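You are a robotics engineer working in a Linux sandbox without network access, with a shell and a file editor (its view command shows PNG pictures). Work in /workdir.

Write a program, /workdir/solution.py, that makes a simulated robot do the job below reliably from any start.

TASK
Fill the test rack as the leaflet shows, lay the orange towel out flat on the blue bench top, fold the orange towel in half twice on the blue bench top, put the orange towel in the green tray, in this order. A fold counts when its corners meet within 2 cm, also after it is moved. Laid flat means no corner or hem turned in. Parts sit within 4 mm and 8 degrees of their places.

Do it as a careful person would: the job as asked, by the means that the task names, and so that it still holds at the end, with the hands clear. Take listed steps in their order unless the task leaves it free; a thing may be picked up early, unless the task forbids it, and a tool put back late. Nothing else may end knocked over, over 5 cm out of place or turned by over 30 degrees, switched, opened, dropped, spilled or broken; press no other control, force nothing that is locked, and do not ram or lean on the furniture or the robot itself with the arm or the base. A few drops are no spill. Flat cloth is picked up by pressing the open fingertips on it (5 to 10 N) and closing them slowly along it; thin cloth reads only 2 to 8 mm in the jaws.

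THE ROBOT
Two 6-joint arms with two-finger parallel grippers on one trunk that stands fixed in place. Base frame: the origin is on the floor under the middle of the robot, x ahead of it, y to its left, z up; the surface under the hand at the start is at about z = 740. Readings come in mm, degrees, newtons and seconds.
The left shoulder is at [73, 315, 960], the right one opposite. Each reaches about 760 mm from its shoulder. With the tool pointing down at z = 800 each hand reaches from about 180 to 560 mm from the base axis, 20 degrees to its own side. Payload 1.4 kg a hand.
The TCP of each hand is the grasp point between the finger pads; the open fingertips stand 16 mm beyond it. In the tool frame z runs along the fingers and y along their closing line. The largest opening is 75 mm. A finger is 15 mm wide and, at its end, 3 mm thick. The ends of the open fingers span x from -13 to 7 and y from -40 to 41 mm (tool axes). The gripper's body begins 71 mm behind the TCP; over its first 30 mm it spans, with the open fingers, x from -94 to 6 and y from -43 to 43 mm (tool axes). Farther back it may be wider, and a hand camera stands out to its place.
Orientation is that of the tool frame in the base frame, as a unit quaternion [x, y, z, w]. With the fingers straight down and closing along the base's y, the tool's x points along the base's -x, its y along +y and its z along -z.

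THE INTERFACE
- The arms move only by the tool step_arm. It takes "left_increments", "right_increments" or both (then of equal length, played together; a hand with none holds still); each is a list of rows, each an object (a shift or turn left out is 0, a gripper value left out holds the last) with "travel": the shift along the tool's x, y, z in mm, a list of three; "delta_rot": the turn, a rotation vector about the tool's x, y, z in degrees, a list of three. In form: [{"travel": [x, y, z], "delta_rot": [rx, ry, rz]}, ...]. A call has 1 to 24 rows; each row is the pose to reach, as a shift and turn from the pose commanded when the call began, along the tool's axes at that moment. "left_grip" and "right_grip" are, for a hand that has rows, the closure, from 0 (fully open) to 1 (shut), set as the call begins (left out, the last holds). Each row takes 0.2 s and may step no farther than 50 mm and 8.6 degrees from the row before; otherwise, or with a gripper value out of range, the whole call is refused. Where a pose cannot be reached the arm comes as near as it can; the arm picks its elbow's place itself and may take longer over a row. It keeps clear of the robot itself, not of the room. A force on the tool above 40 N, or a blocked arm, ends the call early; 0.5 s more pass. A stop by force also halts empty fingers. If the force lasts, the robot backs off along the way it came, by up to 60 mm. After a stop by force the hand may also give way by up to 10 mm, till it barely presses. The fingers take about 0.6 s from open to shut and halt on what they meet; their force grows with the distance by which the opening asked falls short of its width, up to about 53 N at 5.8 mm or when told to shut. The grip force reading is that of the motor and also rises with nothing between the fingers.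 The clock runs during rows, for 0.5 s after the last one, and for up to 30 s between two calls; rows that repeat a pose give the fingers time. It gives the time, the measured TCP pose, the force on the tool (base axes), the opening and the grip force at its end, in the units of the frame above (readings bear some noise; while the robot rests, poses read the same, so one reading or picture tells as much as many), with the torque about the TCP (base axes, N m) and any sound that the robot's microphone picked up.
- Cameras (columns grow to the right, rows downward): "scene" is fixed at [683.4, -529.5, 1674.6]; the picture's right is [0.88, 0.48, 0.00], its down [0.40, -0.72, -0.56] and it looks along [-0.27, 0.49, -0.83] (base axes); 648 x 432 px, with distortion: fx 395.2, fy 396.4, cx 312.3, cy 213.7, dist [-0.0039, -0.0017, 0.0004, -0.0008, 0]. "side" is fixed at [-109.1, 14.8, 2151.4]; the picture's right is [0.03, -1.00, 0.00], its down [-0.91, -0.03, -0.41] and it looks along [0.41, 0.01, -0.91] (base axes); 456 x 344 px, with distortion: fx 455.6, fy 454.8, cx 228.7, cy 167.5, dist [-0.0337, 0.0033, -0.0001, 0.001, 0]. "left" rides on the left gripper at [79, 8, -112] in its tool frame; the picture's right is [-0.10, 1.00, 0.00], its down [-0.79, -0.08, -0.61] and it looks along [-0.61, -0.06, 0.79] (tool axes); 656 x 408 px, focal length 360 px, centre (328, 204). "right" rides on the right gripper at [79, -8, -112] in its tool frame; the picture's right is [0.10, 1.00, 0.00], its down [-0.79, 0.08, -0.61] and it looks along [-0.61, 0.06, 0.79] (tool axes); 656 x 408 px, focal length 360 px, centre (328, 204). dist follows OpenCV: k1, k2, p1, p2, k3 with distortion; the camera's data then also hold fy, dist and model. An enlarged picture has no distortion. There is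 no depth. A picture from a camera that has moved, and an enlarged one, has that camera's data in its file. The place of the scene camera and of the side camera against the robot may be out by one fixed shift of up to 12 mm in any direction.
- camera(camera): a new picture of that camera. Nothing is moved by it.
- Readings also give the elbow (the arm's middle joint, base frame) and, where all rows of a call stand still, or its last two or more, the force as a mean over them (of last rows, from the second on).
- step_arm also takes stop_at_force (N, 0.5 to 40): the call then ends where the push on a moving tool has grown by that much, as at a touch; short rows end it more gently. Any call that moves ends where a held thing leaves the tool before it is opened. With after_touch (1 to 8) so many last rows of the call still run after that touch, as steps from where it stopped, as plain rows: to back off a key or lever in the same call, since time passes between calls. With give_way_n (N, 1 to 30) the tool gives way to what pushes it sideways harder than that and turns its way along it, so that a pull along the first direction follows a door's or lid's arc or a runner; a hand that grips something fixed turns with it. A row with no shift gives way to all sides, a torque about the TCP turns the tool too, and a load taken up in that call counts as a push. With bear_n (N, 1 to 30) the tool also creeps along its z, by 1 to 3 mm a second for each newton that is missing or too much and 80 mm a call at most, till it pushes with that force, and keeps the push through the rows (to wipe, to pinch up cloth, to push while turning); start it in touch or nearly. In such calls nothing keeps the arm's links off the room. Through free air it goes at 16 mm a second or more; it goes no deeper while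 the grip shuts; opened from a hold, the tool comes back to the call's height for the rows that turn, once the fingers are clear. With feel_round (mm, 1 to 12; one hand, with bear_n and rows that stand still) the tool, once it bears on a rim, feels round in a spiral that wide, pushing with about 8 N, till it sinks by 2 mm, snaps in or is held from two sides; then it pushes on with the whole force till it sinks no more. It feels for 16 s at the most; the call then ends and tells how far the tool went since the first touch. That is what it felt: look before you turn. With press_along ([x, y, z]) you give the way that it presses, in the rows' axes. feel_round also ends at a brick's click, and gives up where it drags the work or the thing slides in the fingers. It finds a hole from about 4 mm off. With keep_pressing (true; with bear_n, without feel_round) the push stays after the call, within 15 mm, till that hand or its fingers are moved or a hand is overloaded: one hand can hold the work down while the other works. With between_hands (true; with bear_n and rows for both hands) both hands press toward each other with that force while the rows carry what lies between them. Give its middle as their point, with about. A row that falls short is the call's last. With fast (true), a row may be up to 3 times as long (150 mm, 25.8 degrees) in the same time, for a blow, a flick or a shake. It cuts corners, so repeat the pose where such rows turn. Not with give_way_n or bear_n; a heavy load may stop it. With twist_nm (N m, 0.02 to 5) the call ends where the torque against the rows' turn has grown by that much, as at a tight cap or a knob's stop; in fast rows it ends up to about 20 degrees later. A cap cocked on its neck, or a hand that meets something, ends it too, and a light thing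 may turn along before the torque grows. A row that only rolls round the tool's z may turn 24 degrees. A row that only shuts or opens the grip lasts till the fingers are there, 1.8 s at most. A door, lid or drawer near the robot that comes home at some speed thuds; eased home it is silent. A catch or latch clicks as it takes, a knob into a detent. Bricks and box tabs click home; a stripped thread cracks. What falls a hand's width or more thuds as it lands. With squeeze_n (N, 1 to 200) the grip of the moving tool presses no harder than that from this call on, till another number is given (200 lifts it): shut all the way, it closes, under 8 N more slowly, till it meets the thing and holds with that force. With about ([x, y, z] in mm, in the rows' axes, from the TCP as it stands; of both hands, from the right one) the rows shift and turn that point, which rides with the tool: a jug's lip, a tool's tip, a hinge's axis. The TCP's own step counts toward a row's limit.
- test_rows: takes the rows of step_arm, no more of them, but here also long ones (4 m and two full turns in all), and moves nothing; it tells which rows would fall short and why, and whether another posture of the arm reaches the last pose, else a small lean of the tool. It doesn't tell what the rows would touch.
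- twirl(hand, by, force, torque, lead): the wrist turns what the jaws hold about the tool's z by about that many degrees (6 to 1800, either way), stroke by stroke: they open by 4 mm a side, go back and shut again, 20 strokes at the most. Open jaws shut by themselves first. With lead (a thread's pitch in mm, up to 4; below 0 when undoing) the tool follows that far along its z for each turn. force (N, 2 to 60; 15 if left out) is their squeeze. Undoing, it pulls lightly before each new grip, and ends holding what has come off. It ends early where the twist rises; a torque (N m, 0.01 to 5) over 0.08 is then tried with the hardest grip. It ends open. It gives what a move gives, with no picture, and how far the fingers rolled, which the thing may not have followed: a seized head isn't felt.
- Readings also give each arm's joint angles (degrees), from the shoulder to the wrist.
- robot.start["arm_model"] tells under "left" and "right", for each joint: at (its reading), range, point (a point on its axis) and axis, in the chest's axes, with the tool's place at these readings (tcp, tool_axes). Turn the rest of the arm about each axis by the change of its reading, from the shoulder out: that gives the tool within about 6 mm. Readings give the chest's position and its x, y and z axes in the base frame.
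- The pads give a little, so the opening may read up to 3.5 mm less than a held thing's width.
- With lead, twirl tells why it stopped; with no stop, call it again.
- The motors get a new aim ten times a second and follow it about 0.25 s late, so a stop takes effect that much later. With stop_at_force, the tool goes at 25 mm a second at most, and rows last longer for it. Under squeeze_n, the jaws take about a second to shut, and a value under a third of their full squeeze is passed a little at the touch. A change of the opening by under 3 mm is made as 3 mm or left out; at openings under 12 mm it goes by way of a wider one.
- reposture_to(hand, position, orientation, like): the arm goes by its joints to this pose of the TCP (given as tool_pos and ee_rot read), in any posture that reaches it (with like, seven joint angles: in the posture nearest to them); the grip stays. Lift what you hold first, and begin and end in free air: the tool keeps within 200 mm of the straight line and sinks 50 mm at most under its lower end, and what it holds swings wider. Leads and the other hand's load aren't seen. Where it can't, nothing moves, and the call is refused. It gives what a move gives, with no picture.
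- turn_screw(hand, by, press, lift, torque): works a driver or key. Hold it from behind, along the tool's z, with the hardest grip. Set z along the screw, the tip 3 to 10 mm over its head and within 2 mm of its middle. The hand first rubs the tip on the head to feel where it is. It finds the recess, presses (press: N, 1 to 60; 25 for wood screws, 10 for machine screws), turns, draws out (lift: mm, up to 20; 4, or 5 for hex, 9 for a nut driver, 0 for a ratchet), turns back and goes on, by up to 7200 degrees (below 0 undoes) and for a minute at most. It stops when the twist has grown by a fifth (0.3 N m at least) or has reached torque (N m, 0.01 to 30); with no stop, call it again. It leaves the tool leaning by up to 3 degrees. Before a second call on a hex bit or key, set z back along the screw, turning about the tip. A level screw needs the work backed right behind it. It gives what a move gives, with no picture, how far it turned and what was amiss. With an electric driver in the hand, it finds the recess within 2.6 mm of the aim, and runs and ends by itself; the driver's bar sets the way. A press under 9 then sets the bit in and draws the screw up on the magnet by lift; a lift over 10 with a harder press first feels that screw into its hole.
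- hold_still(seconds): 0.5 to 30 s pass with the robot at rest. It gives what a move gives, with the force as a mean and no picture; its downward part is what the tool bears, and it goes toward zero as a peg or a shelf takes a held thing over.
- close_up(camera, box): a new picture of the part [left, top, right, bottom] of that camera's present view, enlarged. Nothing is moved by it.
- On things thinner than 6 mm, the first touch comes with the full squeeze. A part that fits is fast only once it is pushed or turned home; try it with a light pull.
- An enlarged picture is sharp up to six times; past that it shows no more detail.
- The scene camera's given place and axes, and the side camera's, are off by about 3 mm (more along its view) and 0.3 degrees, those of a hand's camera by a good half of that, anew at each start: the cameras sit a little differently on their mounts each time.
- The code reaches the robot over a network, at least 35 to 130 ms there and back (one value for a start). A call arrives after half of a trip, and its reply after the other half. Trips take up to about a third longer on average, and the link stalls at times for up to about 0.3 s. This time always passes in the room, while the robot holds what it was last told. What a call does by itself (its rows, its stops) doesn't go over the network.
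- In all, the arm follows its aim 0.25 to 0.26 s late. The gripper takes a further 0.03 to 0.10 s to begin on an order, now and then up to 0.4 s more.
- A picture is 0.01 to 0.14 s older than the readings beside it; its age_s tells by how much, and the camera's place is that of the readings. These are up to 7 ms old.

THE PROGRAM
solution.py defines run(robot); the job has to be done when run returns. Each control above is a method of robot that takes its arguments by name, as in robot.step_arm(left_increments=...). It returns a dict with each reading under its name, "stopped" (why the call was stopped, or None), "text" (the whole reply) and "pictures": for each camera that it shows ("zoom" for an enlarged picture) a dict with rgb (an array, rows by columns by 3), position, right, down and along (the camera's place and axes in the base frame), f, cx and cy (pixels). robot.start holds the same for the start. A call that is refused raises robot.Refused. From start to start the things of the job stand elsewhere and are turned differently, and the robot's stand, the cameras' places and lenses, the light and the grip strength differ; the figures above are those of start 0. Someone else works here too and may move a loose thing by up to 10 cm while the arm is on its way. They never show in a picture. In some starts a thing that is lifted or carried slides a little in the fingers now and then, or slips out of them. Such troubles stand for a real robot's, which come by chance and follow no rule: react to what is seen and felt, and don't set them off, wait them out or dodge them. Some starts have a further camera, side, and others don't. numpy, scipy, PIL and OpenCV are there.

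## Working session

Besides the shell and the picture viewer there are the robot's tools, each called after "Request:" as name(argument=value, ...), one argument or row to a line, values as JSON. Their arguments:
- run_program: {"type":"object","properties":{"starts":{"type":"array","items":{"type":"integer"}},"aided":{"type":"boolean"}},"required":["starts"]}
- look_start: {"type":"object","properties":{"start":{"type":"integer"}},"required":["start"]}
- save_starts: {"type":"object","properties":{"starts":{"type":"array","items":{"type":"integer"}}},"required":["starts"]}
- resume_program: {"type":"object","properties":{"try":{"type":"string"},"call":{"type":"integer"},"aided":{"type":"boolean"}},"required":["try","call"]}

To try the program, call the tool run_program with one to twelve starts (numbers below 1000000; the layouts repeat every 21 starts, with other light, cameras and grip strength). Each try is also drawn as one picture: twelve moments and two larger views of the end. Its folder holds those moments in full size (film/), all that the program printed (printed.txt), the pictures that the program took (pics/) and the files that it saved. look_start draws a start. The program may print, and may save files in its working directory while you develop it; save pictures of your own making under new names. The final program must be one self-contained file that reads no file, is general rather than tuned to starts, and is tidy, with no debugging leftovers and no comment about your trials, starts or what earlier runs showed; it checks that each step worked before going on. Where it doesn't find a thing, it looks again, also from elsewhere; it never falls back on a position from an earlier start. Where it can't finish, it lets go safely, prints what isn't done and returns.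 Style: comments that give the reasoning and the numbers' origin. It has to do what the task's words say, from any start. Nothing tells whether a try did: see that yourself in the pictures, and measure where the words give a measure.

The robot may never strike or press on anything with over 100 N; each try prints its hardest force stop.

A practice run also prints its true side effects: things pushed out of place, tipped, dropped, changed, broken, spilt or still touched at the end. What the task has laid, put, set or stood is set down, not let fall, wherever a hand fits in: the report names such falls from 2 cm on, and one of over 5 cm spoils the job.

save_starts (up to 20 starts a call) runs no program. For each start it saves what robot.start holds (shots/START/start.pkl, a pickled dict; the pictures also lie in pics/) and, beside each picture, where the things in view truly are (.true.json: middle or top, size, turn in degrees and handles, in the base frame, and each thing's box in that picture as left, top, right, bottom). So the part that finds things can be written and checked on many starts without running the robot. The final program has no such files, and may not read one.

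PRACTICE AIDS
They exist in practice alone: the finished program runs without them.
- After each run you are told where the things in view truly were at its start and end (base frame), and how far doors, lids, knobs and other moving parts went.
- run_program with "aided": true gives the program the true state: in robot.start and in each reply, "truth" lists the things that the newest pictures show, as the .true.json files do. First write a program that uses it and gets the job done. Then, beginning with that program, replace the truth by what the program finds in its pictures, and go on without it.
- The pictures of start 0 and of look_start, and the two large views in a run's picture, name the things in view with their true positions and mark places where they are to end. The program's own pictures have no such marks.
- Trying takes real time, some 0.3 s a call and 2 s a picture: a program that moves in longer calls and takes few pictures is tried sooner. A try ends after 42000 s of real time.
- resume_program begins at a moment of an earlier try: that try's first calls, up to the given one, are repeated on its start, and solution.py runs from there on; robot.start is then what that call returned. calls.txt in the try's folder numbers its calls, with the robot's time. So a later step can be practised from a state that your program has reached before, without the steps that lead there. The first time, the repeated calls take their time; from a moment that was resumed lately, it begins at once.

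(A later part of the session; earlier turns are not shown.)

```bash
cd /workdir; cat src/70_cloth.py src/80_towel.py src/90_run.py
```

```text
# ---------------------------------------------------------- seeing the towel

TOWEL = np.array([275.0, 395.0])    # its sides and its thickness, measured in pictures
LAYER = 5.0
FINE = 2.0
PLAN = grid((120, 960), (-640, 860), FINE)


def fine_cell_of(points):
    index = np.rint((points - PLAN[0, 0]) / FINE).astype(int)
    return tuple(np.clip(index, 0, np.array(PLAN.shape[:2]) - 1).T)


class Outline:
    """The towel as seen from above: what a picture shows orange and none
    shows bare, on a map at the height z."""

    def __init__(self, bench, z=BENCH_Z + LAYER / 2):
        self.bench, self.z = bench, z
        self.orange, self.bare, self.lines = np.zeros((3,) + PLAN.shape[:2], bool)
        self.on_top = ndimage.binary_erosion(bench.top)[cell_of(PLAN)]
        self.cells = self.border = np.zeros((0, 2))
        self.sure = np.zeros(0, bool)   # which points of the border have bare ground beside them

    def add(self, picture):
        note("outline")  # DEV
        points = flat(PLAN, self.z)
        pixels, seen = picture.project(points), picture.sees(points)
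        orange = seen & (sample(picture.colours["orange"], pixels) > 0.5)
        self.orange |= orange
        # A hem that lies on the cloth is 8 to 15 % darker than its surroundings, the weave 3 % at most.
        light = cv2.GaussianBlur(np.log(sample(picture.smooth[..., 0], pixels) + 4), (0, 0), 0.8)
        darker = cv2.morphologyEx(light, cv2.MORPH_BLACKHAT, cv2.getStructuringElement(cv2.MORPH_ELLIPSE, (9, 9)))
        self.lines |= (darker > 0.06) & ndimage.binary_erosion(ndimage.binary_closing(orange, iterations=2), iterations=3)
        self.bare |= seen & (sample(picture.colours["bench"] + picture.colours["green"], pixels) > 0.5)
        mask = ndimage.binary_closing(self.orange & ~self.bare & self.on_top, iterations=2)
        mask = ndimage.binary_fill_holes(largest_patch(ndimage.binary_opening(mask)))
        if mask.sum() > 100:
            border = max(cv2.findContours(np.uint8(mask), cv2.RETR_EXTERNAL, cv2.CHAIN_APPROX_NONE)[0], key=len)
            border = tuple(border[:, 0, ::-1].T)
            self.cells, self.border = PLAN[mask], PLAN[border]
            disc = np.float32(norm(grid((-30, 31), (-30, 31), FINE)) <= 30)
            self.covered = cv2.filter2D(np.float32(mask), -1, disc / disc.sum())[border]
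            self.sure = ndimage.binary_dilation((self.bare | ~self.on_top) & ~mask, iterations=6)[border]
        return self

    def tips(self):
        """The points at which the outline comes to a tip, the sharpest first.
        At a true corner a quarter of the ground within 30 mm is covered."""
        covered = np.where(self.sure, self.covered, 1)
        return [self.border[k] for k in np.argsort(covered) if covered[k] < 0.4
                and k == np.where(norm(self.border - self.border[k]) < 25, covered, 1).argmin()]

    def tip(self, near):
        """The tip nearest a point, and the direction of its bisector into the towel."""
        tip = min(self.tips(), key=lambda tip: norm(tip - near), default=None)
        if tip is None or norm(tip - near) > 110:
            raise Trouble("the towel's corner is not where it was")
        inward = unit(self.cells[norm(self.cells - tip) < 45].mean(0) - tip)
        close = self.border[norm(self.border - tip) < 10]
        return close[close @ inward < (close @ inward).min() + FINE].mean(0), inward

    def hem_share(self, start, end, slack):
        """On what share of the way from one point to another a hem shows.  It
        may be bowed, and pass the second point by `slack`."""
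        edges = self.lines.copy()
        edges[fine_cell_of(self.border)] = True
        edges = ndimage.binary_dilation(edges, iterations=2)
        along, across = np.linspace(0.08, 0.8, 50)[:, None], unit(end - start)[::-1] * [1, -1]
        return max(edges[fine_cell_of(start + along * (end - start + miss * across)
                                      + 4 * along * (1 - along) * bow * across)].mean()
                   for miss in np.arange(-slack, slack + 1, 5) for bow in range(-24, 25, 4))

    def rectangle(self):
        """The pose of the smallest rectangle round it, with y along the longer
        side and pointing left, and the rectangle's sides."""
        middle, sides, yaw = cv2.minAreaRect(np.float32(self.border))
        yaw = wrap(yaw + (90 if sides[0] > sides[1] else 0), 180)
        return (flat(middle), rot_z(yaw)), np.sort(sides) + FINE / 2


def see_towel(bench, hands, z=BENCH_Z + LAYER / 2):
    """The towel's outline, from the fixed cameras and from as many views of
    these hands as it takes to have seen all of it from near, with bare ground
    all round it, except where the other hand holds it."""
    rig, outline, close = bench.rig, Outline(bench, z), np.zeros(PLAN.shape[:2], bool)
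    for camera in rig.fixed:
        outline.add(rig.look(camera))
    used = {hand: np.zeros(len(viewpoints(hand)[0])) for hand in hands}
    searched = flat(CELLS[::12, ::12][bench.top[::12, ::12]])
    for _ in range(5):
        if len(outline.border):
            wanted = ~outline.sure | ~close[fine_cell_of(outline.border)]
            for hand in set(SIDE) - set(hands):
                wanted &= norm(outline.border - rig.arms[hand].goal[0][:2]) > 150
            if wanted.mean() < 0.08:
                break
            points, weights = flat(outline.border[::8]), np.where(wanted[::8], 1, 0.1)
        else:
            points, weights = searched, np.ones(len(searched))
        scores = {hand: bench.views(hand, points, 560, 45) @ weights / (1 + used[hand]) / (
            1 + norm(viewpoints(hand)[0] - rig.arms[hand].goal[0]) / 2000) for hand in hands}
        for hand in sorted(hands, key=lambda hand: -scores[hand].max()):
            best = bench.go_to_view(hand, scores[hand])
            if best is not None:
                used[hand] += norm(viewpoints(hand)[0] - viewpoints(hand)[0][best]) < 100
                picture = rig.look(hand)
                outline.add(picture)
                close |= picture.sees(flat(PLAN))
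                break
    if not len(outline.border):
        raise Trouble("the towel is not to be seen")
    bench.towel[:] = False
    bench.towel[cell_of(outline.cells)] = True
    return outline


# -------------------------------------------------------- handling the towel

PRESS = 7.5         # the middle of the brief's 5 to 10 N
FINGER_END = np.array([2.0, 0, 16])


def touching(spot, axes):
    """The pose at which the fingertips are at a spot."""
    return spot - axes @ FINGER_END, axes


def fingertips_of(pose):
    return placed(pose, FINGER_END)


def give(hand, pose, force):
    """How far the soft arm must be sent past a contact to press with a force.
    It yields 1 mm for each newton at 325 mm from its shoulder."""
    return force * max(norm(pose[0][:2] - shoulder(hand)[:2]) / 325, 0.9) ** 2


def leaning(bench, hand, pose):
    """The pose, leaned along the arm by as little as brings it within reach
    and keeps the hand's body off the leaflet."""
    spot = fingertips_of(pose)
    axis, gap = np.cross(unit(flat(spot - shoulder(hand), 0)), UP), min(12, bench.leaflet_distance(spot) - 15)
    for lean in sorted(range(-30, 91, 2), key=abs):
        leaned = touching(spot, turn(lean * axis) @ pose[1])
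        if bench.rig.arms[hand].reaches(leaned, 1) and bench.leaflet_distance(placed(leaned, hand_points(0))).min() > gap:
            return leaned
    raise Trouble(f"the {hand} hand can't reach {spot.round()}")


def carry(bench, *stations, step=40.0, **options):
    """Take one hand, or both in step, through stations: poses by hand."""
    last = {hand: bench.rig.arms[hand].goal for hand in stations[0]}
    paths = {hand: [pose] for hand, pose in last.items()}
    for station in stations:
        count = max(len(line(last[hand], station[hand], step)) for hand in last)
        for hand, path in paths.items():
            path += [leaning(bench, hand, blend(last[hand], station[hand], (k + 1) / count)) for k in range(count)]
        last = station
    bench.rig.play({hand: eased(path)[1:] for hand, path in paths.items()}, **options)


def plan_touch(bench, hand, spot, yaw, opening):
    """The pose with both fingertips on a spot whose yaw is nearest the one
    wanted, and which leans least; None if there is none."""
    arm = bench.rig.arms[hand]
    choices = itertools.product(yaw + np.arange(-180, 180, 10), (0, 8, 16, 24, 32, 40, -10))
    out = heading(spot - shoulder(hand))
    for turned, lean in sorted(choices, key=lambda c: abs(wrap(c[0] - yaw)) + abs(c[1])
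                               + 0.05 * abs(wrap(c[0] - out))):
        pose = touching(spot, tool_axes(turned, lean))
        ends = shifted(pose, -give(hand, pose, PRESS) * UP), look_from(pose)
        if all(arm.reaches(end, 2) for end in ends) and min(
                bench.room(hand, pose, opening), bench.room(hand, ends[1])) > 5:
            return pose
    return None


def look_from(pose):
    """From here the camera sees 50 mm all round the spot, past the open fingers."""
    return shifted(pose, -100 * pose[1][:, 2])


def press(bench, poses, force, **options):
    """Bring the fingertips down on their spots.  Where they meet something
    much sooner or later than expected, the aim is set right."""
    rig, depths = bench.rig, {hand: give(hand, pose, force) for hand, pose in poses.items()}
    carry(bench, {hand: shifted(pose, 20 * UP) for hand, pose in poses.items()},
          {hand: shifted(pose, -depths[hand] * UP) for hand, pose in poses.items()}, step=15, free=False, **options)
    for _ in range(2):
        past = {hand: rig.arms[hand].pose[0][2] - rig.arms[hand].goal[0][2] for hand in poses}
        errors = {hand: past[hand] - np.clip(past[hand], depths[hand], 1.4 * depths[hand]) for hand in poses}
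        say("  press", [(hand, round(float(past[hand]), 1), round(depths[hand]), rig.arms[hand].force) for hand in poses])  # DEV
        if all(abs(errors[hand]) < 0.25 * depths[hand] for hand in poses):
            break
        carry(bench, {hand: shifted(rig.arms[hand].goal, errors[hand] * UP) for hand in poses}, free=False)


def pinch(bench, poses, opening):
    """Press the fingertips on the towel and close them; returns the hands that caught it."""
    rig = bench.rig
    press(bench, poses, PRESS, **{f"{hand}_grip": 1 - opening / MAX_OPENING for hand in poses})
    rig.grip(poses, 0, 6, squeeze_n=45)
    say("  closed", [(hand, rig.arms[hand].width, rig.reply[hand + "_gripper_force"]) for hand in poses])  # DEV
    missed = [hand for hand in poses if not holds_cloth(rig.arms[hand])]
    if missed:
        rig.grip(missed, opening)
    for _ in range(2):
        with contextlib.suppress(Trouble):      # the robot stops if the cloth slips out
            carry(bench, {hand: shifted(pose, 15 * UP) for hand, pose in poses.items()}, step=15, free=False)
            break
    return [hand for hand in poses if hand not in missed and holds_cloth(rig.arms[hand])]


def holds_cloth(arm):
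    return 1.7 < arm.width < 30     # the brief: cloth reads 2 mm or more


def check_pinch(rig, hands):
    for hand in hands:
        if not holds_cloth(rig.arms[hand]):
            raise Trouble(f"the {hand} hand does not hold the towel")


def pinch_corner(bench, hand, outline, near, turned=0):
    """Pinch the towel's corner that lies near a point.  Closing across the
    bisector folds the tip into the jaws, so that no flap hangs beside them."""
    rig, arm = bench.rig, bench.rig.arms[hand]
    for inset, opening in ((34, 56), (42, 56), (42, 72)):
        for looks in range(4):
            near, inward = outline.tip(near)
            pose = plan_touch(bench, hand, flat(near + inset * inward, BENCH_Z + LAYER), heading(inward) + turned, opening)
            if pose is None:
                raise Trouble(f"the {hand} hand can't get at the towel's corner")
            if looks and norm(look_from(pose)[0] - arm.goal[0]) < 40 and norm(turn_of(pose[1] @ arm.goal[1].T)) < 45:
                break
            bench.travel(hand, look_from(pose), MAX_OPENING)
            outline = Outline(bench).add(rig.look(hand))
        note("pinch", hand=hand, tip=near, inward=inward, pose=pose, opening=opening)  # DEV
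        own = norm(np.array(tw()["own_corners"])[:, :2] - near)  # DEV
        caught = pinch(bench, {hand: pose}, opening)
        say("pinch", hand, "corner", own.argmin(), round(own.min()), "inset", inset, "open", opening, "in", round(heading(inward)), "yaw", round(heading(np.cross(pose[1][:, 1], UP))), "lean", round(np.degrees(np.arccos(min(1, -pose[1][2, 2])))), "w", arm.width, bool(caught))  # DEV
        if caught:
            return
    raise Trouble(f"the {hand} hand does not catch the towel's corner")


def tighten(bench, longest):
    """Move the hands apart until the cloth between them holds them back;
    returns the gap between their fingertips."""
    arms = bench.rig.arms
    while True:
        sent, gap = (np.subtract(*(fingertips_of(getattr(arm, name)) for arm in arms.values())) for name in ("goal", "pose"))
        say("  tighten", round(norm(sent)), round(norm(gap)))  # DEV
        if norm(sent) - norm(gap) > 14 or norm(gap) > longest:
            return norm(gap)
        carry(bench, {hand: shifted(arm.goal, 12 * SIDE[hand] * unit(sent)) for hand, arm in arms.items()}, free=False)
        check_pinch(bench.rig, SIDE)


def hang(bench, ends, way, length):
    """Lift the towel, which reaches `length` below the hands, clear of the
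    bench, at the place from where it will be drawn along `way` to the `ends`."""
    high = BENCH_Z + length + 45
    start = {hand: (at_height(pose[0] - (length + 30) * way, high), pose[1]) for hand, pose in ends.items()}
    risen = {hand: blend(bench.rig.arms[hand].goal, pose, 0.4) for hand, pose in start.items()}
    carry(bench, {hand: (at_height(pose[0], high - 40), pose[1]) for hand, pose in risen.items()}, start, free=False)
    check_pinch(bench.rig, ends)


def draw_out(bench, ends, way, length):
    """Lower the hanging towel and draw it along `way`, so that it trails behind the hands."""
    def station(back, z):
        return {hand: (at_height(pose[0] - back * way, z), pose[1]) for hand, pose in ends.items()}

    snap("hang")  # DEV
    carry(bench, station(length + 30, BENCH_Z + length + 25), station(25, next(iter(ends.values()))[0][2] + 20), ends,
          step=25, free=False)
    check_pinch(bench.rig, ends)
    snap("laid")  # DEV


def let_go(bench, hands, opening=MAX_OPENING):
    rig = bench.rig
    rig.grip(hands, opening, 2, squeeze_n=200)
    carry(bench, {hand: shifted(rig.arms[hand].goal, 90 * UP) for hand in hands}, step=20, free=False)


def put_down(bench, place):
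    """After trouble: lay down what the hands still hold, and raise them."""
    rig = bench.rig
    ends = {hand: held_at(np.clip(fingertips_of(arm.goal), place - [100, 200, 0], place + [80, 200, 0]), 30,
                          heading(np.cross(arm.goal[1][:, 1], UP)))
            for hand, arm in rig.arms.items() if holds_cloth(arm)}
    if ends:
        with contextlib.suppress(Trouble):
            carry(bench, ends, step=25, free=False)
    for hand, arm in rig.arms.items():
        with contextlib.suppress(Trouble):
            rig.grip([hand], MAX_OPENING, 2, squeeze_n=200)
            carry(bench, {hand: (at_height(arm.goal[0], max(arm.goal[0][2], BENCH_Z + 130)), arm.goal[1])}, free=False)
    for hand in SIDE:
        with contextlib.suppress(Trouble):
            bench.travel(hand, PARKED[hand])


# ---------------------------------------------------------- spreading it out

X, Y = np.eye(3)[:2]


def work_place(bench):
    """The middle of a free patch of the bench that both hands reach well."""
    points = flat(CELLS, BENCH_Z + 10)
    free = np.min([CELL * ndimage.distance_transform_edt(bench.top) + 25, bench.leaflet_distance(points),
                   box_distance(points, bench.tray), box_distance(placed(inverse(bench.rack), points), RACK_BOX) - 10], 0)
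    free = ndimage.minimum_filter(free, np.int32(TOWEL / CELL) + 1)
    reach = np.max([norm(CELLS + TOWEL / 2 * [1, SIDE[hand]] - shoulder(hand)[:2]) for hand in SIDE], 0)
    score = np.minimum(free, 50) - 0.1 * reach - np.maximum(reach - 635, 0)     # 635 takes 36 degrees of lean
    score[CELLS[..., 0] - TOWEL[0] / 2 < CHEST[1, 0] + 95] = -np.inf            # room for the hands' cameras
    return flat(CELLS.reshape(-1, 2)[score.argmax()])


def held_at(point, height, yaw):
    return touching(flat(point, BENCH_Z + height), tool_axes(yaw))


def abreast(middle, gap, height, yaw):
    """Poses of both hands beside a point; the yaw is that of the right one."""
    return {hand: held_at(middle + side * gap / 2 * Y, height, -side * yaw) for hand, side in SIDE.items()}


def open_up(bench, place, outline):
    """Take hold of the two corners of a long side.

    Hung by any point, its lowest point is a corner.  Stretched between that
    point and that corner, it hangs in two flaps that end in the corners next to it."""
    rig, left, right = bench.rig, bench.rig.arms["left"], bench.rig.arms["right"]
    bench.park("right")
    tips = outline.tips()[:3]
    if not tips:
        raise Trouble("no corner of the towel shows")
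    pinch_corner(bench, "left", outline, min(tips, key=lambda tip: tip[0] - tip[1]))
    length = norm(TOWEL) - 25
    ends = {"left": held_at(place + [-20, length - 110, 0], 25, -30)}
    hang(bench, ends, Y, length)
    draw_out(bench, ends, Y, length)
    outline = see_towel(bench, ["right"])
    pinch_corner(bench, "right", outline, outline.border[norm(outline.border - ends["left"][0][:2]).argmax()])
    gap = norm(fingertips_of(left.goal) - fingertips_of(right.goal))
    middle = place + [TOWEL[0] / 2 - 20, 35, 0]
    hang(bench, abreast(middle, gap - 15, 25, 60), X, 220)
    gap = tighten(bench, norm(TOWEL) - 40)
    draw_out(bench, abreast(middle, gap, 25, 60), X, 220)
    let_go(bench, ["right"])
    # Only the upper flap's corner will do; the upper flap would hang over the other's hem.
    outline, held = see_towel(bench, ["right"]), fingertips_of(left.pose)[:2]
    tips = [tip for tip in outline.tips() if tip[0] < held[0] - 70 and abs(norm(tip - held) - TOWEL[1] + 40) < 70]
    shares = [outline.hem_share(tip, held, 50) for tip in tips]
    say("tips", [(tip, round(norm(tip - held)), round(outline.hem_share(tip, held, 50), 2)) for tip in outline.tips()])  # DEV
    if max(shares, default=0) < 0.75:
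        raise Trouble("no long hem of the towel lies open")
    pinch_corner(bench, "right", outline, tips[np.argmax(shares)])


def lay_flat(bench, place, way):
    """Lay the towel by the corners of a long side, which end up ahead on the way."""
    middle, length, yaw = place + (TOWEL[0] / 2 - 35) * way, TOWEL[0] - 25, -45 * way[0]
    hang(bench, abreast(middle, TOWEL[1] - 110, 20, yaw), way, length)
    gap = tighten(bench, TOWEL[1] - 20)
    RELEASE(bench, middle, gap, yaw, way, length)


def open_hem(outline, last_way):
    """The left and right corner of the best long hem that lies open across the
    robot's front, and the way from the towel to it; None if there is none."""
    best = np.inf, None
    for right, left in itertools.permutations(outline.tips()[:6], 2):
        short = TOWEL[1] - norm(left - right)
        if left[1] - right[1] > 250 and -25 < short < 60 and outline.hem_share(left, right, 0) > 0.85:
            way = X * np.sign((left + right)[0] / 2 - outline.cells[:, 0].mean())
            creases = sum((norm(PLAN[outline.lines] - corner) < 70).sum() for corner in (left, right))
            cost = abs(short) + 0.1 * creases + 15 * (way @ last_way > 0)
            say("  hem", left, right, round(short), creases, round(cost))  # DEV
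            if cost < best[0]:
                best = cost, ({"left": left, "right": right}, way)
    return best[1]
def run(robot):
    bench = Bench(Rig(robot))
    bench.get_ready()
    say("rack", bench.rack[0], *[arm.errors for arm in bench.rig.arms.values()])  # DEV
    fill_rack(bench)
    bench.park("right")
```

```bash
cd /workdir; for s in 63 64 65 67; do echo "=== $s"; grep -vE "^\[[0-9]+ [0-9]+s\]   (press|closed|tighten)|snap (hang|laid|took)" runs/015_start$s/say.txt | sed -n '/CHECKPOINT racked/,$p' | cut -c1-260; done
```

```text
=== 63
[266 485s] CHECKPOINT racked
[266 485s] place [410.  35. 740.]
[270 489s] OPEN
[276 504s] pinch left corner 3 34 inset 34 open 56 in -57 yaw -57 lean 8 w 8.6 True
[291 537s] pinch right corner 1 5 inset 34 open 56 in 105 yaw 105 lean 0 w 3.6 True
[304 558s] tips [(array([ 544., -132.]), 402, np.float64(0.96)), (array([534., 316.]), 47, np.float64(1.0)), (array([342., 178.]), 208, np.float64(1.0)), (array([352.,  36.]), 293, np.float64(1.0)), (array([550., 232.]), 43, np.float64(1.0)), (array([564., 176
[309 569s] pinch right corner 2 5 inset 34 open 56 in 4 yaw 4 lean 8 w 4.6 True
[311 575s] RELEASE press gap 281
[331 613s] snap flat [[546, 235, 748], [551, -142, 744], [282, -128, 747], [274, 237, 743]] 0.9 w [75.0, 60.5] wall 2293
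[331 613s] RECT flat [414.4  52.6] 2 [280.1 393.7] area 0.912 fill 0.899 gaps [19, 9, 18, 12] lines 64 sure 1.0 true [377 365 269 272 448 469] 0.9
[331 613s] OPEN
[338 632s] pinch left corner 0 6 inset 34 open 56 in -142 yaw -122 lean 0 w 5.9 True
[353 666s] pinch right corner 2 5 inset 34 open 56 in 66 yaw 66 lean 0 w 4.6 True
[367 688s] tips [(array([ 558., -150.]), 443, np.float64(0.94)), (array([522., 298.]), 10, np.float64(1.0)), (array([364.,   0.]), 335, np.float64(0.4)), (array([554., 212.]), 83, np.float64(0.48)), (array([370., 166.]), 203, np.float64(1.0))]
[367 688s] TROUBLE no long hem of the towel lies open
[383 718s] snap flat [[465, 251, 772], [359, -1, 748], [559, -159, 768], [364, 160, 748]] 0.56 w [74.8, 75.0] wall 2973
[383 718s] RECT flat [466.   59.1] -2 [213.4 413.5] area 0.561 fill 0.69 gaps [116, 79, 38, 4] lines 1559 sure 1.0 true [274 374 255 138 420 161] 0.56
[383 718s]   hem [364. 162.] [ 562. -150.] 25 102 51
[383 718s] REFINE [-1. -0. -0.]
[389 732s] pinch left corner 3 2 inset 34 open 56 in -7 yaw -7 lean 0 w 3.4 True
[395 750s] pinch right corner 2 5 inset 34 open 56 in 102 yaw 92 lean 16 w 6.1 True
[398 758s] RELEASE press gap 318
[415 789s] snap flat [[549, 220, 743], [448, -80, 743], [284, -153, 772], [284, 217, 744]] 0.84 w [75.0, 74.8] wall 3498
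[415 789s] RECT flat [420.  39.] 0 [273. 379.] area 0.845 fill 0.887 gaps [12, 12, 14, 65] lines 770 sure 1.0 true [316 371 181 265 458 339] 0.84
[415 789s]   hem [288. 216.] [ 294. -144.] 35 73 57
[415 789s] REFINE [-1. -0. -0.]
[421 803s] pinch left corner 3 2 inset 34 open 56 in -37 yaw -37 lean 0 w 4.0 True
[427 816s] pinch right corner 2 8 inset 34 open 56 in 43 yaw 43 lean 0 w 4.8 True
[430 824s] RELEASE press gap 319
[446 850s] snap flat [[545, 211, 743], [479, -109, 743], [277, -152, 759], [284, 215, 745]] 0.87 w [75.0, 60.3] wall 3852
[446 850s] RECT flat [414.  24.] 0 [273. 389.] area 0.884 fill 0.904 gaps [23, 13, 11, 45] lines 388 sure 1.0 true [326 367 207 261 451 378] 0.87
[446 850s] OPEN
[453 867s] pinch left corner 3 1 inset 34 open 56 in -50 yaw -50 lean 0 w 3.6 True
[467 901s] pinch right corner 1 3 inset 34 open 56 in 118 yaw 118 lean 0 w 3.8 True
[468 903s] TROUBLE a move ended early: stopped in row 7 (right hand): the held thing left the tool; the commanded pose is now the measured one
[485 936s] snap flat [[354, 338, 743], [435, -3, 743], [337, 177, 743], [315, 206, 777]] 0.37 w [75.0, 75.0] wall 4454
[485 936s] RECT flat [344.8 175.6] 7 [165.9 370. ] area 0.381 fill 0.674 gaps [94, 50, 33, 9] lines 1334 sure 0.99 true [350  49 204 141 161 243] 0.37
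[485 936s] OPEN
[494 956s] pinch left corner 0 24 inset 34 open 56 in -129 yaw -109 lean 0 w 3.1 True
[509 991s] pinch right corner 1 4 inset 34 open 56 in 88 yaw 88 lean 16 w 5.0 True
[522 1011s] tips [(array([444., -64.]), 314, np.float64(0.56)), (array([574., -96.]), 337, np.float64(0.72)), (array([398., 160.]), 152, np.float64(0.98)), (array([ 516., -104.]), 342, np.float64(0.6)), (array([520., 234.]), 10, np.float64(1.0))]
[522 1011s] TROUBLE no long hem of the towel lies open
[538 1040s] snap flat [[421, 100, 749], [527, -101, 765], [586, -80, 743], [499, 166, 743]] 0.45 w [74.5, 74.8] wall 5368
[538 1040s] RECT flat [500.7  70.8] 21 [197.2 334.1] area 0.454 fill 0.749 gaps [47, 44, 27, 66] lines 2474 sure 1.0 true [227 260  66 102 244 269] 0.45
[538 1040s] OPEN
[544 1056s] pinch left corner 1 84 inset 34 open 56 in 38 yaw 28 lean 32 w 4.6 True
[559 1092s] pinch right corner 0 4 inset 34 open 56 in 130 yaw 150 lean 10 w 11.8 True
[571 1110s] tips [(array([450., 268.]), 87, np.float64(0.98)), (array([500., -46.]), 276, np.float64(0.5)), (array([ 576., -118.]), 350, np.float64(0.5)), (array([632., -84.]), 330, np.float64(0.92)), (array([572., 180.]), 66, np.float64(1.0)), (array([506., 2
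[571 1110s] TROUBLE no long hem of the towel lies open
[587 1142s] snap flat [[587, -103, 743], [524, 263, 743], [460, 263, 743], [488, -60, 744]] 0.49 w [75.0, 74.8] wall 6373
[587 1142s] RECT flat [505.3  89.3] 13 [192.6 399.7] area 0.493 fill 0.695 gaps [75, 40, 38, 23] lines 1405 sure 1.0 true [371 324  64 107 387 325] 0.49
=== 64
[268 546s] CHECKPOINT racked
[268 546s] place [495.  30. 740.]
[272 550s] OPEN
[279 569s] pinch left corner 3 36 inset 34 open 56 in -58 yaw -48 lean 40 w 6.2 True
[295 607s] pinch right corner 1 4 inset 34 open 56 in 109 yaw 109 lean 16 w 3.2 True
[310 632s] tips [(array([620., 298.]), 15, np.float64(1.0)), (array([ 652., -112.]), 401, np.float64(1.0)), (array([436., 180.]), 204, np.float64(1.0)), (array([438.,  32.]), 307, np.float64(1.0))]
[315 644s] pinch right corner 2 5 inset 34 open 56 in 8 yaw 8 lean 16 w 4.4 True
[317 650s] RELEASE press gap 288
[337 688s] snap flat [[593, 210, 744], [629, -157, 743], [369, -133, 761], [388, 160, 743]] 0.81 w [74.8, 74.6] wall 2549
[337 688s] RECT flat [515.5  30.3] -2 [277.7 365.7] area 0.809 fill 0.866 gaps [20, 23, 33, 20] lines 461 sure 1.0 true [368 294 261 211 410 398] 0.81
[337 688s] OPEN
[343 704s] pinch left corner 3 28 inset 34 open 56 in -60 yaw -60 lean 0 w 6.2 True
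[358 740s] pinch right corner 1 46 inset 34 open 56 in 67 yaw 67 lean 24 w 6.8 True
[371 761s] tips [(array([610., 270.]), 27, np.float64(1.0)), (array([398., 178.]), 223, np.float64(0.9)), (array([500., -26.]), 291, np.float64(1.0)), (array([ 642., -122.]), 366, np.float64(0.82)), (array([492., 242.]), 120, np.float64(1.0))]
[376 773s] pinch right corner 2 5 inset 34 open 56 in 36 yaw 36 lean 16 w 7.4 True
[377 777s] RELEASE press gap 266
[394 808s] snap flat [[544, -3, 743], [502, -104, 743], [365, -122, 752], [373, 159, 770]] 0.38 w [59.6, 75.0] wall 3566
[394 808s] RECT flat [454.1  23.6] 1 [180.1 367.9] area 0.378 fill 0.62 gaps [39, 15, 117, 9] lines 1301 sure 1.0 true [109 281 138 237 215 294] 0.38
[394 808s]   hem [382. 206.] [ 546. -148.] 5 172 22
[394 808s] REFINE [1. 0. 0.]
[400 823s] pinch left corner 3 30 inset 34 open 56 in -38 yaw 92 lean 0 w 8.0 True
[405 837s] pinch right corner 1 69 inset 34 open 56 in 141 yaw -39 lean 0 w 5.2 True
[411 849s] RELEASE 40 gap 382
[425 876s] snap flat [[405, 132, 749], [610, -124, 743], [472, -80, 749], [555, 208, 767]] 0.54 w [75.0, 74.8] wall 3907
[425 876s] RECT flat [561.6   1.5] 20 [212.4 396.1] area 0.546 fill 0.705 gaps [69, 21, 15, 95] lines 1357 sure 1.0 true [328 300 144 169 222 337] 0.54
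[425 876s] OPEN
[431 892s] pinch left corner 0 1 inset 34 open 56 in -23 yaw -23 lean 0 w 4.2 True
[450 937s] pinch right corner 2 33 inset 34 open 56 in 120 yaw 100 lean 24 w 6.8 True
[466 965s] tips [(array([608., 288.]), 16, np.float64(1.0)), (array([ 696., -138.]), 420, np.float64(0.74)), (array([462., -42.]), 346, np.float64(1.0)), (array([440., 134.]), 216, np.float64(1.0))]
[471 977s] pinch right corner 1 6 inset 34 open 56 in 16 yaw 16 lean 8 w 3.6 True
[475 985s] RELEASE 18 gap 329
[492 1020s] snap flat [[371, 218, 768], [362, -156, 743], [631, -168, 743], [620, 227, 743]] 0.91 w [75.0, 75.0] wall 5131
[492 1020s] RECT flat [507.3  31.5] -2 [277.8 399.7] area 0.915 fill 0.895 gaps [9, 21, 31, 10] lines 444 sure 1.0 true [374 395 269 250 466 461] 0.91
[492 1020s]   hem [376. 214.] [ 364. -154.] 27 142 56
[492 1020s]   hem [616. 226.] [ 630. -170.] -1 0 1
[492 1020s] REFINE [1. 0. 0.]
[498 1036s] pinch left corner 3 9 inset 34 open 56 in -125 yaw 55 lean 24 w 4.0 True
[504 1052s] pinch right corner 2 6 inset 34 open 56 in 140 yaw -40 lean 32 w 4.0 True
[508 1061s] RELEASE 40 gap 330
[525 1100s] snap flat [[396, 228, 744], [369, -159, 744], [617, -160, 743], [614, 220, 743]] 0.86 w [74.8, 74.6] wall 5910
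[525 1100s] RECT flat [483.  37.] 0 [279. 387.] area 0.853 fill 0.858 gaps [25, 46, 16, 5] lines 1069 sure 0.98 true [387 380 248 218 446 451] 0.86
=== 65
[271 557s] CHECKPOINT racked
[271 557s] place [395. 185. 740.]
[275 561s] OPEN
[281 578s] pinch left corner 3 37 inset 34 open 56 in -47 yaw -47 lean 0 w 3.6 True
[295 613s] pinch right corner 1 10 inset 34 open 56 in 105 yaw 95 lean 40 w 3.2 True
[311 639s] tips [(array([576.,  50.]), 383, np.float64(0.84)), (array([316., 318.]), 224, np.float64(1.0)), (array([502., 480.]), 53, np.float64(1.0)), (array([346., 190.]), 289, np.float64(1.0)), (array([550., 180.]), 251, np.float64(0.7))]
[316 650s] pinch right corner 2 7 inset 34 open 56 in 2 yaw 22 lean 32 w 4.4 True
[318 656s] RELEASE 18 gap 287
[337 693s] snap flat [[530, 393, 744], [521, -4, 745], [252, 26, 745], [255, 384, 743]] 0.95 w [74.8, 60.0] wall 2443
[337 693s] RECT flat [391.6 197.6] 0 [286.2 402.9] area 0.953 fill 0.898 gaps [25, 15, 11, 18] lines 17 sure 1.0 true [397 358 270 275 460 470] 0.95
[337 693s]   hem [524. 396.] [510.  -4.] -5 0 5
[337 693s] REFINE [1. 0. 0.]
[343 707s] pinch left corner 0 6 inset 34 open 56 in -137 yaw 43 lean 0 w 4.4 True
[349 722s] pinch right corner 1 6 inset 34 open 56 in 141 yaw -19 lean 32 w 3.6 True
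[352 730s] RELEASE 18 gap 312
[367 756s] snap flat [[535, 361, 759], [490, 6, 743], [263, -14, 743], [273, 380, 743]] 0.91 w [74.8, 60.0] wall 2798
[367 756s] RECT flat [384.5 176.9] -2 [283.3 398.8] area 0.914 fill 0.879 gaps [25, 22, 16, 44] lines 524 sure 1.0 true [358 394 227 263 463 432] 0.91
[367 756s]   hem [274. 380.] [262. -14.] 1 0 1
[367 756s] REFINE [-1. -0. -0.]
[373 771s] pinch left corner 3 1 inset 34 open 56 in -56 yaw -56 lean 0 w 3.6 True
[378 785s] pinch right corner 2 5 inset 34 open 56 in 39 yaw 39 lean 0 w 4.4 True
[382 794s] RELEASE 40 gap 332
[397 822s] snap flat [[460, 372, 743], [499, -21, 743], [264, -11, 746], [262, 373, 743]] 0.85 w [75.2, 60.0] wall 3304
[397 822s] RECT flat [389.5 180.4] 0 [258.  407.1] area 0.876 fill 0.906 gaps [12, 10, 26, 11] lines 1 sure 0.99 true [394 384 235 198 430 459] 0.85
[397 822s]   hem [262. 374.] [262. -10.] 11 0 26
[397 822s]   hem [490. 382.] [504. -22.] -9 1 9
[397 822s] REFINE [1. 0. 0.]
[403 835s] pinch left corner 0 31 inset 34 open 56 in -126 yaw 54 lean 0 w 4.8 True
[410 854s] pinch right corner 1 37 inset 34 open 56 in 125 yaw -25 lean 32 w 2.8 True
[415 864s] RELEASE press gap 355
[430 892s] snap flat [[485, 406, 743], [489, 15, 743], [309, 6, 743], [348, 396, 743]] 0.75 w [74.4, 59.6] wall 3767
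[430 892s] RECT flat [398.9 204. ] 1 [235.2 405.2] area 0.766 fill 0.873 gaps [7, 48, 12, 8] lines 484 sure 1.0 true [391 391 180 137 437 406] 0.75
[430 892s] OPEN
[437 910s] pinch left corner 0 2 inset 34 open 56 in -98 yaw -98 lean 0 w 8.0 True
[454 954s] pinch right corner 2 11 inset 34 open 56 in 68 yaw 68 lean 24 w 4.4 True
[470 982s] tips [(array([550.,   6.]), 423, np.float64(0.96)), (array([340., 160.]), 319, np.float64(0.6)), (array([508., 428.]), 6, np.float64(1.0)), (array([390., 334.]), 155, np.float64(1.0))]
[470 982s] TROUBLE no long hem of the towel lies open
[485 1012s] snap flat [[443, 404, 743], [338, 156, 743], [542, 0, 764], [376, 324, 743]] 0.54 w [74.4, 75.2] wall 4844
[485 1012s] RECT flat [454.6 220. ] -5 [225.8 426.1] area 0.549 fill 0.62 gaps [117, 88, 63, 3] lines 1855 sure 1.0 true [269 364 257 104 416 172] 0.54
[485 1012s]   hem [374. 326.] [544.  -2.] 26 129 38
[485 1012s] REFINE [-1. -0. -0.]
[491 1026s] pinch left corner 3 2 inset 34 open 56 in -5 yaw -5 lean 0 w 4.0 True
[494 1034s] TROUBLE the towel's corner is not where it was
[510 1065s] snap flat [[443, 404, 744], [336, 161, 743], [541, 0, 764], [379, 333, 765]] 0.54 w [75.2, 75.2] wall 5158
[510 1065s] RECT flat [453.5 220.3] -5 [225.2 427.4] area 0.532 fill 0.601 gaps [122, 89, 60, 2] lines 1638 sure 1.0 true [265 370 261  97 416 178] 0.54
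[510 1065s]   hem [392. 326.] [544.  -2.] 33 305 79
[510 1065s] REFINE [-1. -0. -0.]
[516 1079s] pinch left corner 3 4 inset 34 open 56 in -11 yaw -11 lean 0 w 4.8 True
[519 1088s] TROUBLE the towel's corner is not where it was
[535 1120s] snap flat [[443, 404, 743], [334, 186, 743], [520, 8, 766], [403, 374, 764]] 0.51 w [75.2, 75.2] wall 5663
[535 1120s] RECT flat [453.2 229. ] -9 [224.1 425.5] area 0.512 fill 0.583 gaps [125, 83, 70, 2] lines 1954 sure 1.0 true [243 384 258  54 404 201] 0.51
=== 67
[244 466s] CHECKPOINT racked
[244 466s] place [445.  90. 740.]
[248 471s] OPEN
[254 486s] pinch left corner 3 34 inset 34 open 56 in -61 yaw -61 lean 0 w 4.3 True
[271 529s] pinch right corner 1 8 inset 34 open 56 in 105 yaw 105 lean 24 w 56.2 False
[276 540s] pinch right corner 1 12 inset 42 open 56 in 104 yaw 104 lean 32 w 3.5 True
[290 563s] tips [(array([592., -84.]), 404, np.float64(0.92)), (array([396.,  76.]), 295, np.float64(1.0)), (array([578., 370.]), 53, np.float64(1.0)), (array([376., 222.]), 210, np.float64(1.0))]
[295 574s] pinch right corner 2 4 inset 34 open 56 in 7 yaw 7 lean 16 w 4.3 True
[297 580s] RELEASE 18 gap 282
[312 606s] snap flat [[553, 295, 748], [575, -96, 743], [313, -68, 762], [339, 293, 743]] 0.82 w [75.1, 60.2] wall 2277
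[312 606s] RECT flat [441. 100.] 0 [255. 389.] area 0.812 fill 0.889 gaps [28, 19, 19, 3] lines 820 sure 0.99 true [391 362 264 214 435 454] 0.82
[312 606s]   hem [548. 292.] [566. -94.] 9 135 22
[312 606s] REFINE [1. 0. 0.]
[317 619s] pinch left corner 0 7 inset 34 open 56 in -129 yaw 51 lean 0 w 4.6 True
[322 633s] pinch right corner 1 5 inset 34 open 56 in 143 yaw -37 lean 32 w 3.2 True
[326 641s] RELEASE 18 gap 324
[340 667s] snap flat [[587, 280, 756], [582, -105, 743], [310, -97, 745], [352, 295, 744]] 0.92 w [74.5, 59.9] wall 2623
[340 667s] RECT flat [442.6  93.9] -2 [278.5 398.1] area 0.916 fill 0.897 gaps [13, 36, 22, 8] lines 392 sure 1.0 true [385 394 272 235 467 461] 0.92
[340 667s]   hem [588. 264.] [ 570. -104.] 27 120 54
[340 667s]   hem [350. 296.] [310. -98.] -1 0 1
[340 667s] REFINE [-1. -0. -0.]
[346 682s] pinch left corner 3 3 inset 34 open 56 in -61 yaw -61 lean 0 w 3.5 True
[351 695s] pinch right corner 2 5 inset 34 open 56 in 38 yaw 38 lean 0 w 4.3 True
[355 704s] RELEASE press gap 333
[371 735s] snap flat [[587, 277, 743], [578, -120, 744], [319, -97, 745], [325, 277, 745]] 0.95 w [74.5, 60.5] wall 3062
[371 735s] RECT flat [455.7  84.3] -1 [278.8 396.9] area 0.942 fill 0.925 gaps [23, 15, 18, 17] lines 80 sure 1.0 true [397 374 260 262 460 470] 0.95
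[371 735s]   hem [578. 278.] [ 570. -116.] 1 0 1
[371 735s] REFINE [1. 0. 0.]
[376 748s] pinch left corner 0 5 inset 34 open 56 in -131 yaw 49 lean 8 w 4.3 True
[381 762s] pinch right corner 1 4 inset 34 open 56 in 133 yaw -37 lean 32 w 3.8 True
[385 771s] RELEASE 18 gap 325
[399 796s] snap flat [[582, 278, 760], [556, -97, 743], [313, -105, 743], [320, 290, 745]] 0.93 w [75.1, 59.7] wall 3484
[399 796s] RECT flat [432.   88.8] -2 [280.5 399.1] area 0.929 fill 0.901 gaps [24, 17, 10, 28] lines 219 sure 0.99 true [376 395 243 262 468 453] 0.93
[399 796s] OPEN
[406 812s] pinch left corner 3 1 inset 34 open 56 in -56 yaw -56 lean 0 w 3.8 True
[420 847s] pinch right corner 1 6 inset 34 open 56 in 106 yaw 106 lean 8 w 3.5 True
[433 868s] tips [(array([576., -94.]), 442, np.float64(1.0)), (array([564., 356.]), 9, np.float64(1.0)), (array([376., 216.]), 227, np.float64(1.0)), (array([390.,  90.]), 309, np.float64(1.0))]
[438 881s] pinch right corner 2 9 inset 34 open 56 in 14 yaw 14 lean 8 w 4.6 True
[442 890s] RELEASE 40 gap 331
[457 916s] snap flat [[582, 273, 743], [563, -125, 743], [299, -101, 745], [310, 280, 743]] 0.97 w [75.1, 60.2] wall 4451
[457 916s] RECT flat [441.5  83.2] -2 [284.7 397.5] area 0.961 fill 0.923 gaps [10, 6, 15, 16] lines 118 sure 1.0 true [398 381 265 272 469 477] 0.97
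[457 916s]   hem [574. 276.] [ 558. -120.] -1 0 1
[457 916s]   hem [310. 282.] [292. -96.] 17 12 33
[457 916s] REFINE [1. 0. 0.]
[462 929s] pinch left corner 0 6 inset 34 open 56 in -131 yaw 49 lean 8 w 4.6 True
[467 943s] pinch right corner 1 6 inset 34 open 56 in 131 yaw -39 lean 24 w 3.8 True
[470 950s] RELEASE press gap 315
[485 978s] snap flat [[581, 273, 743], [559, -106, 747], [318, -104, 743], [317, 290, 743]] 0.93 w [74.5, 60.5] wall 4824
[485 978s] RECT flat [430.   88.4] -2 [282.5 398.5] area 0.937 fill 0.905 gaps [32, 17, 9, 19] lines 74 sure 1.0 true [379 394 241 264 459 464] 0.93
[485 978s]   hem [576. 272.] [ 554. -100.] 22 72 45
[485 978s]   hem [316. 292.] [ 316. -104.] -1 0 1
[485 978s] REFINE [-1. -0. -0.]
[492 994s] pinch left corner 3 1 inset 34 open 56 in -54 yaw -54 lean 0 w 4.1 True
[497 1007s] pinch right corner 2 6 inset 34 open 56 in 42 yaw 42 lean 0 w 4.3 True
[501 1016s] RELEASE press gap 333
[517 1050s] snap flat [[583, 276, 743], [568, -115, 748], [320, -97, 745], [323, 275, 744]] 0.89 w [75.1, 60.2] wall 5682
[517 1050s] RECT flat [443.3  82.6] -2 [264.3 402.3] area 0.889 fill 0.908 gaps [30, 13, 6, 13] lines 1532 sure 0.99 true [391 372 248 260 456 460] 0.89
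```

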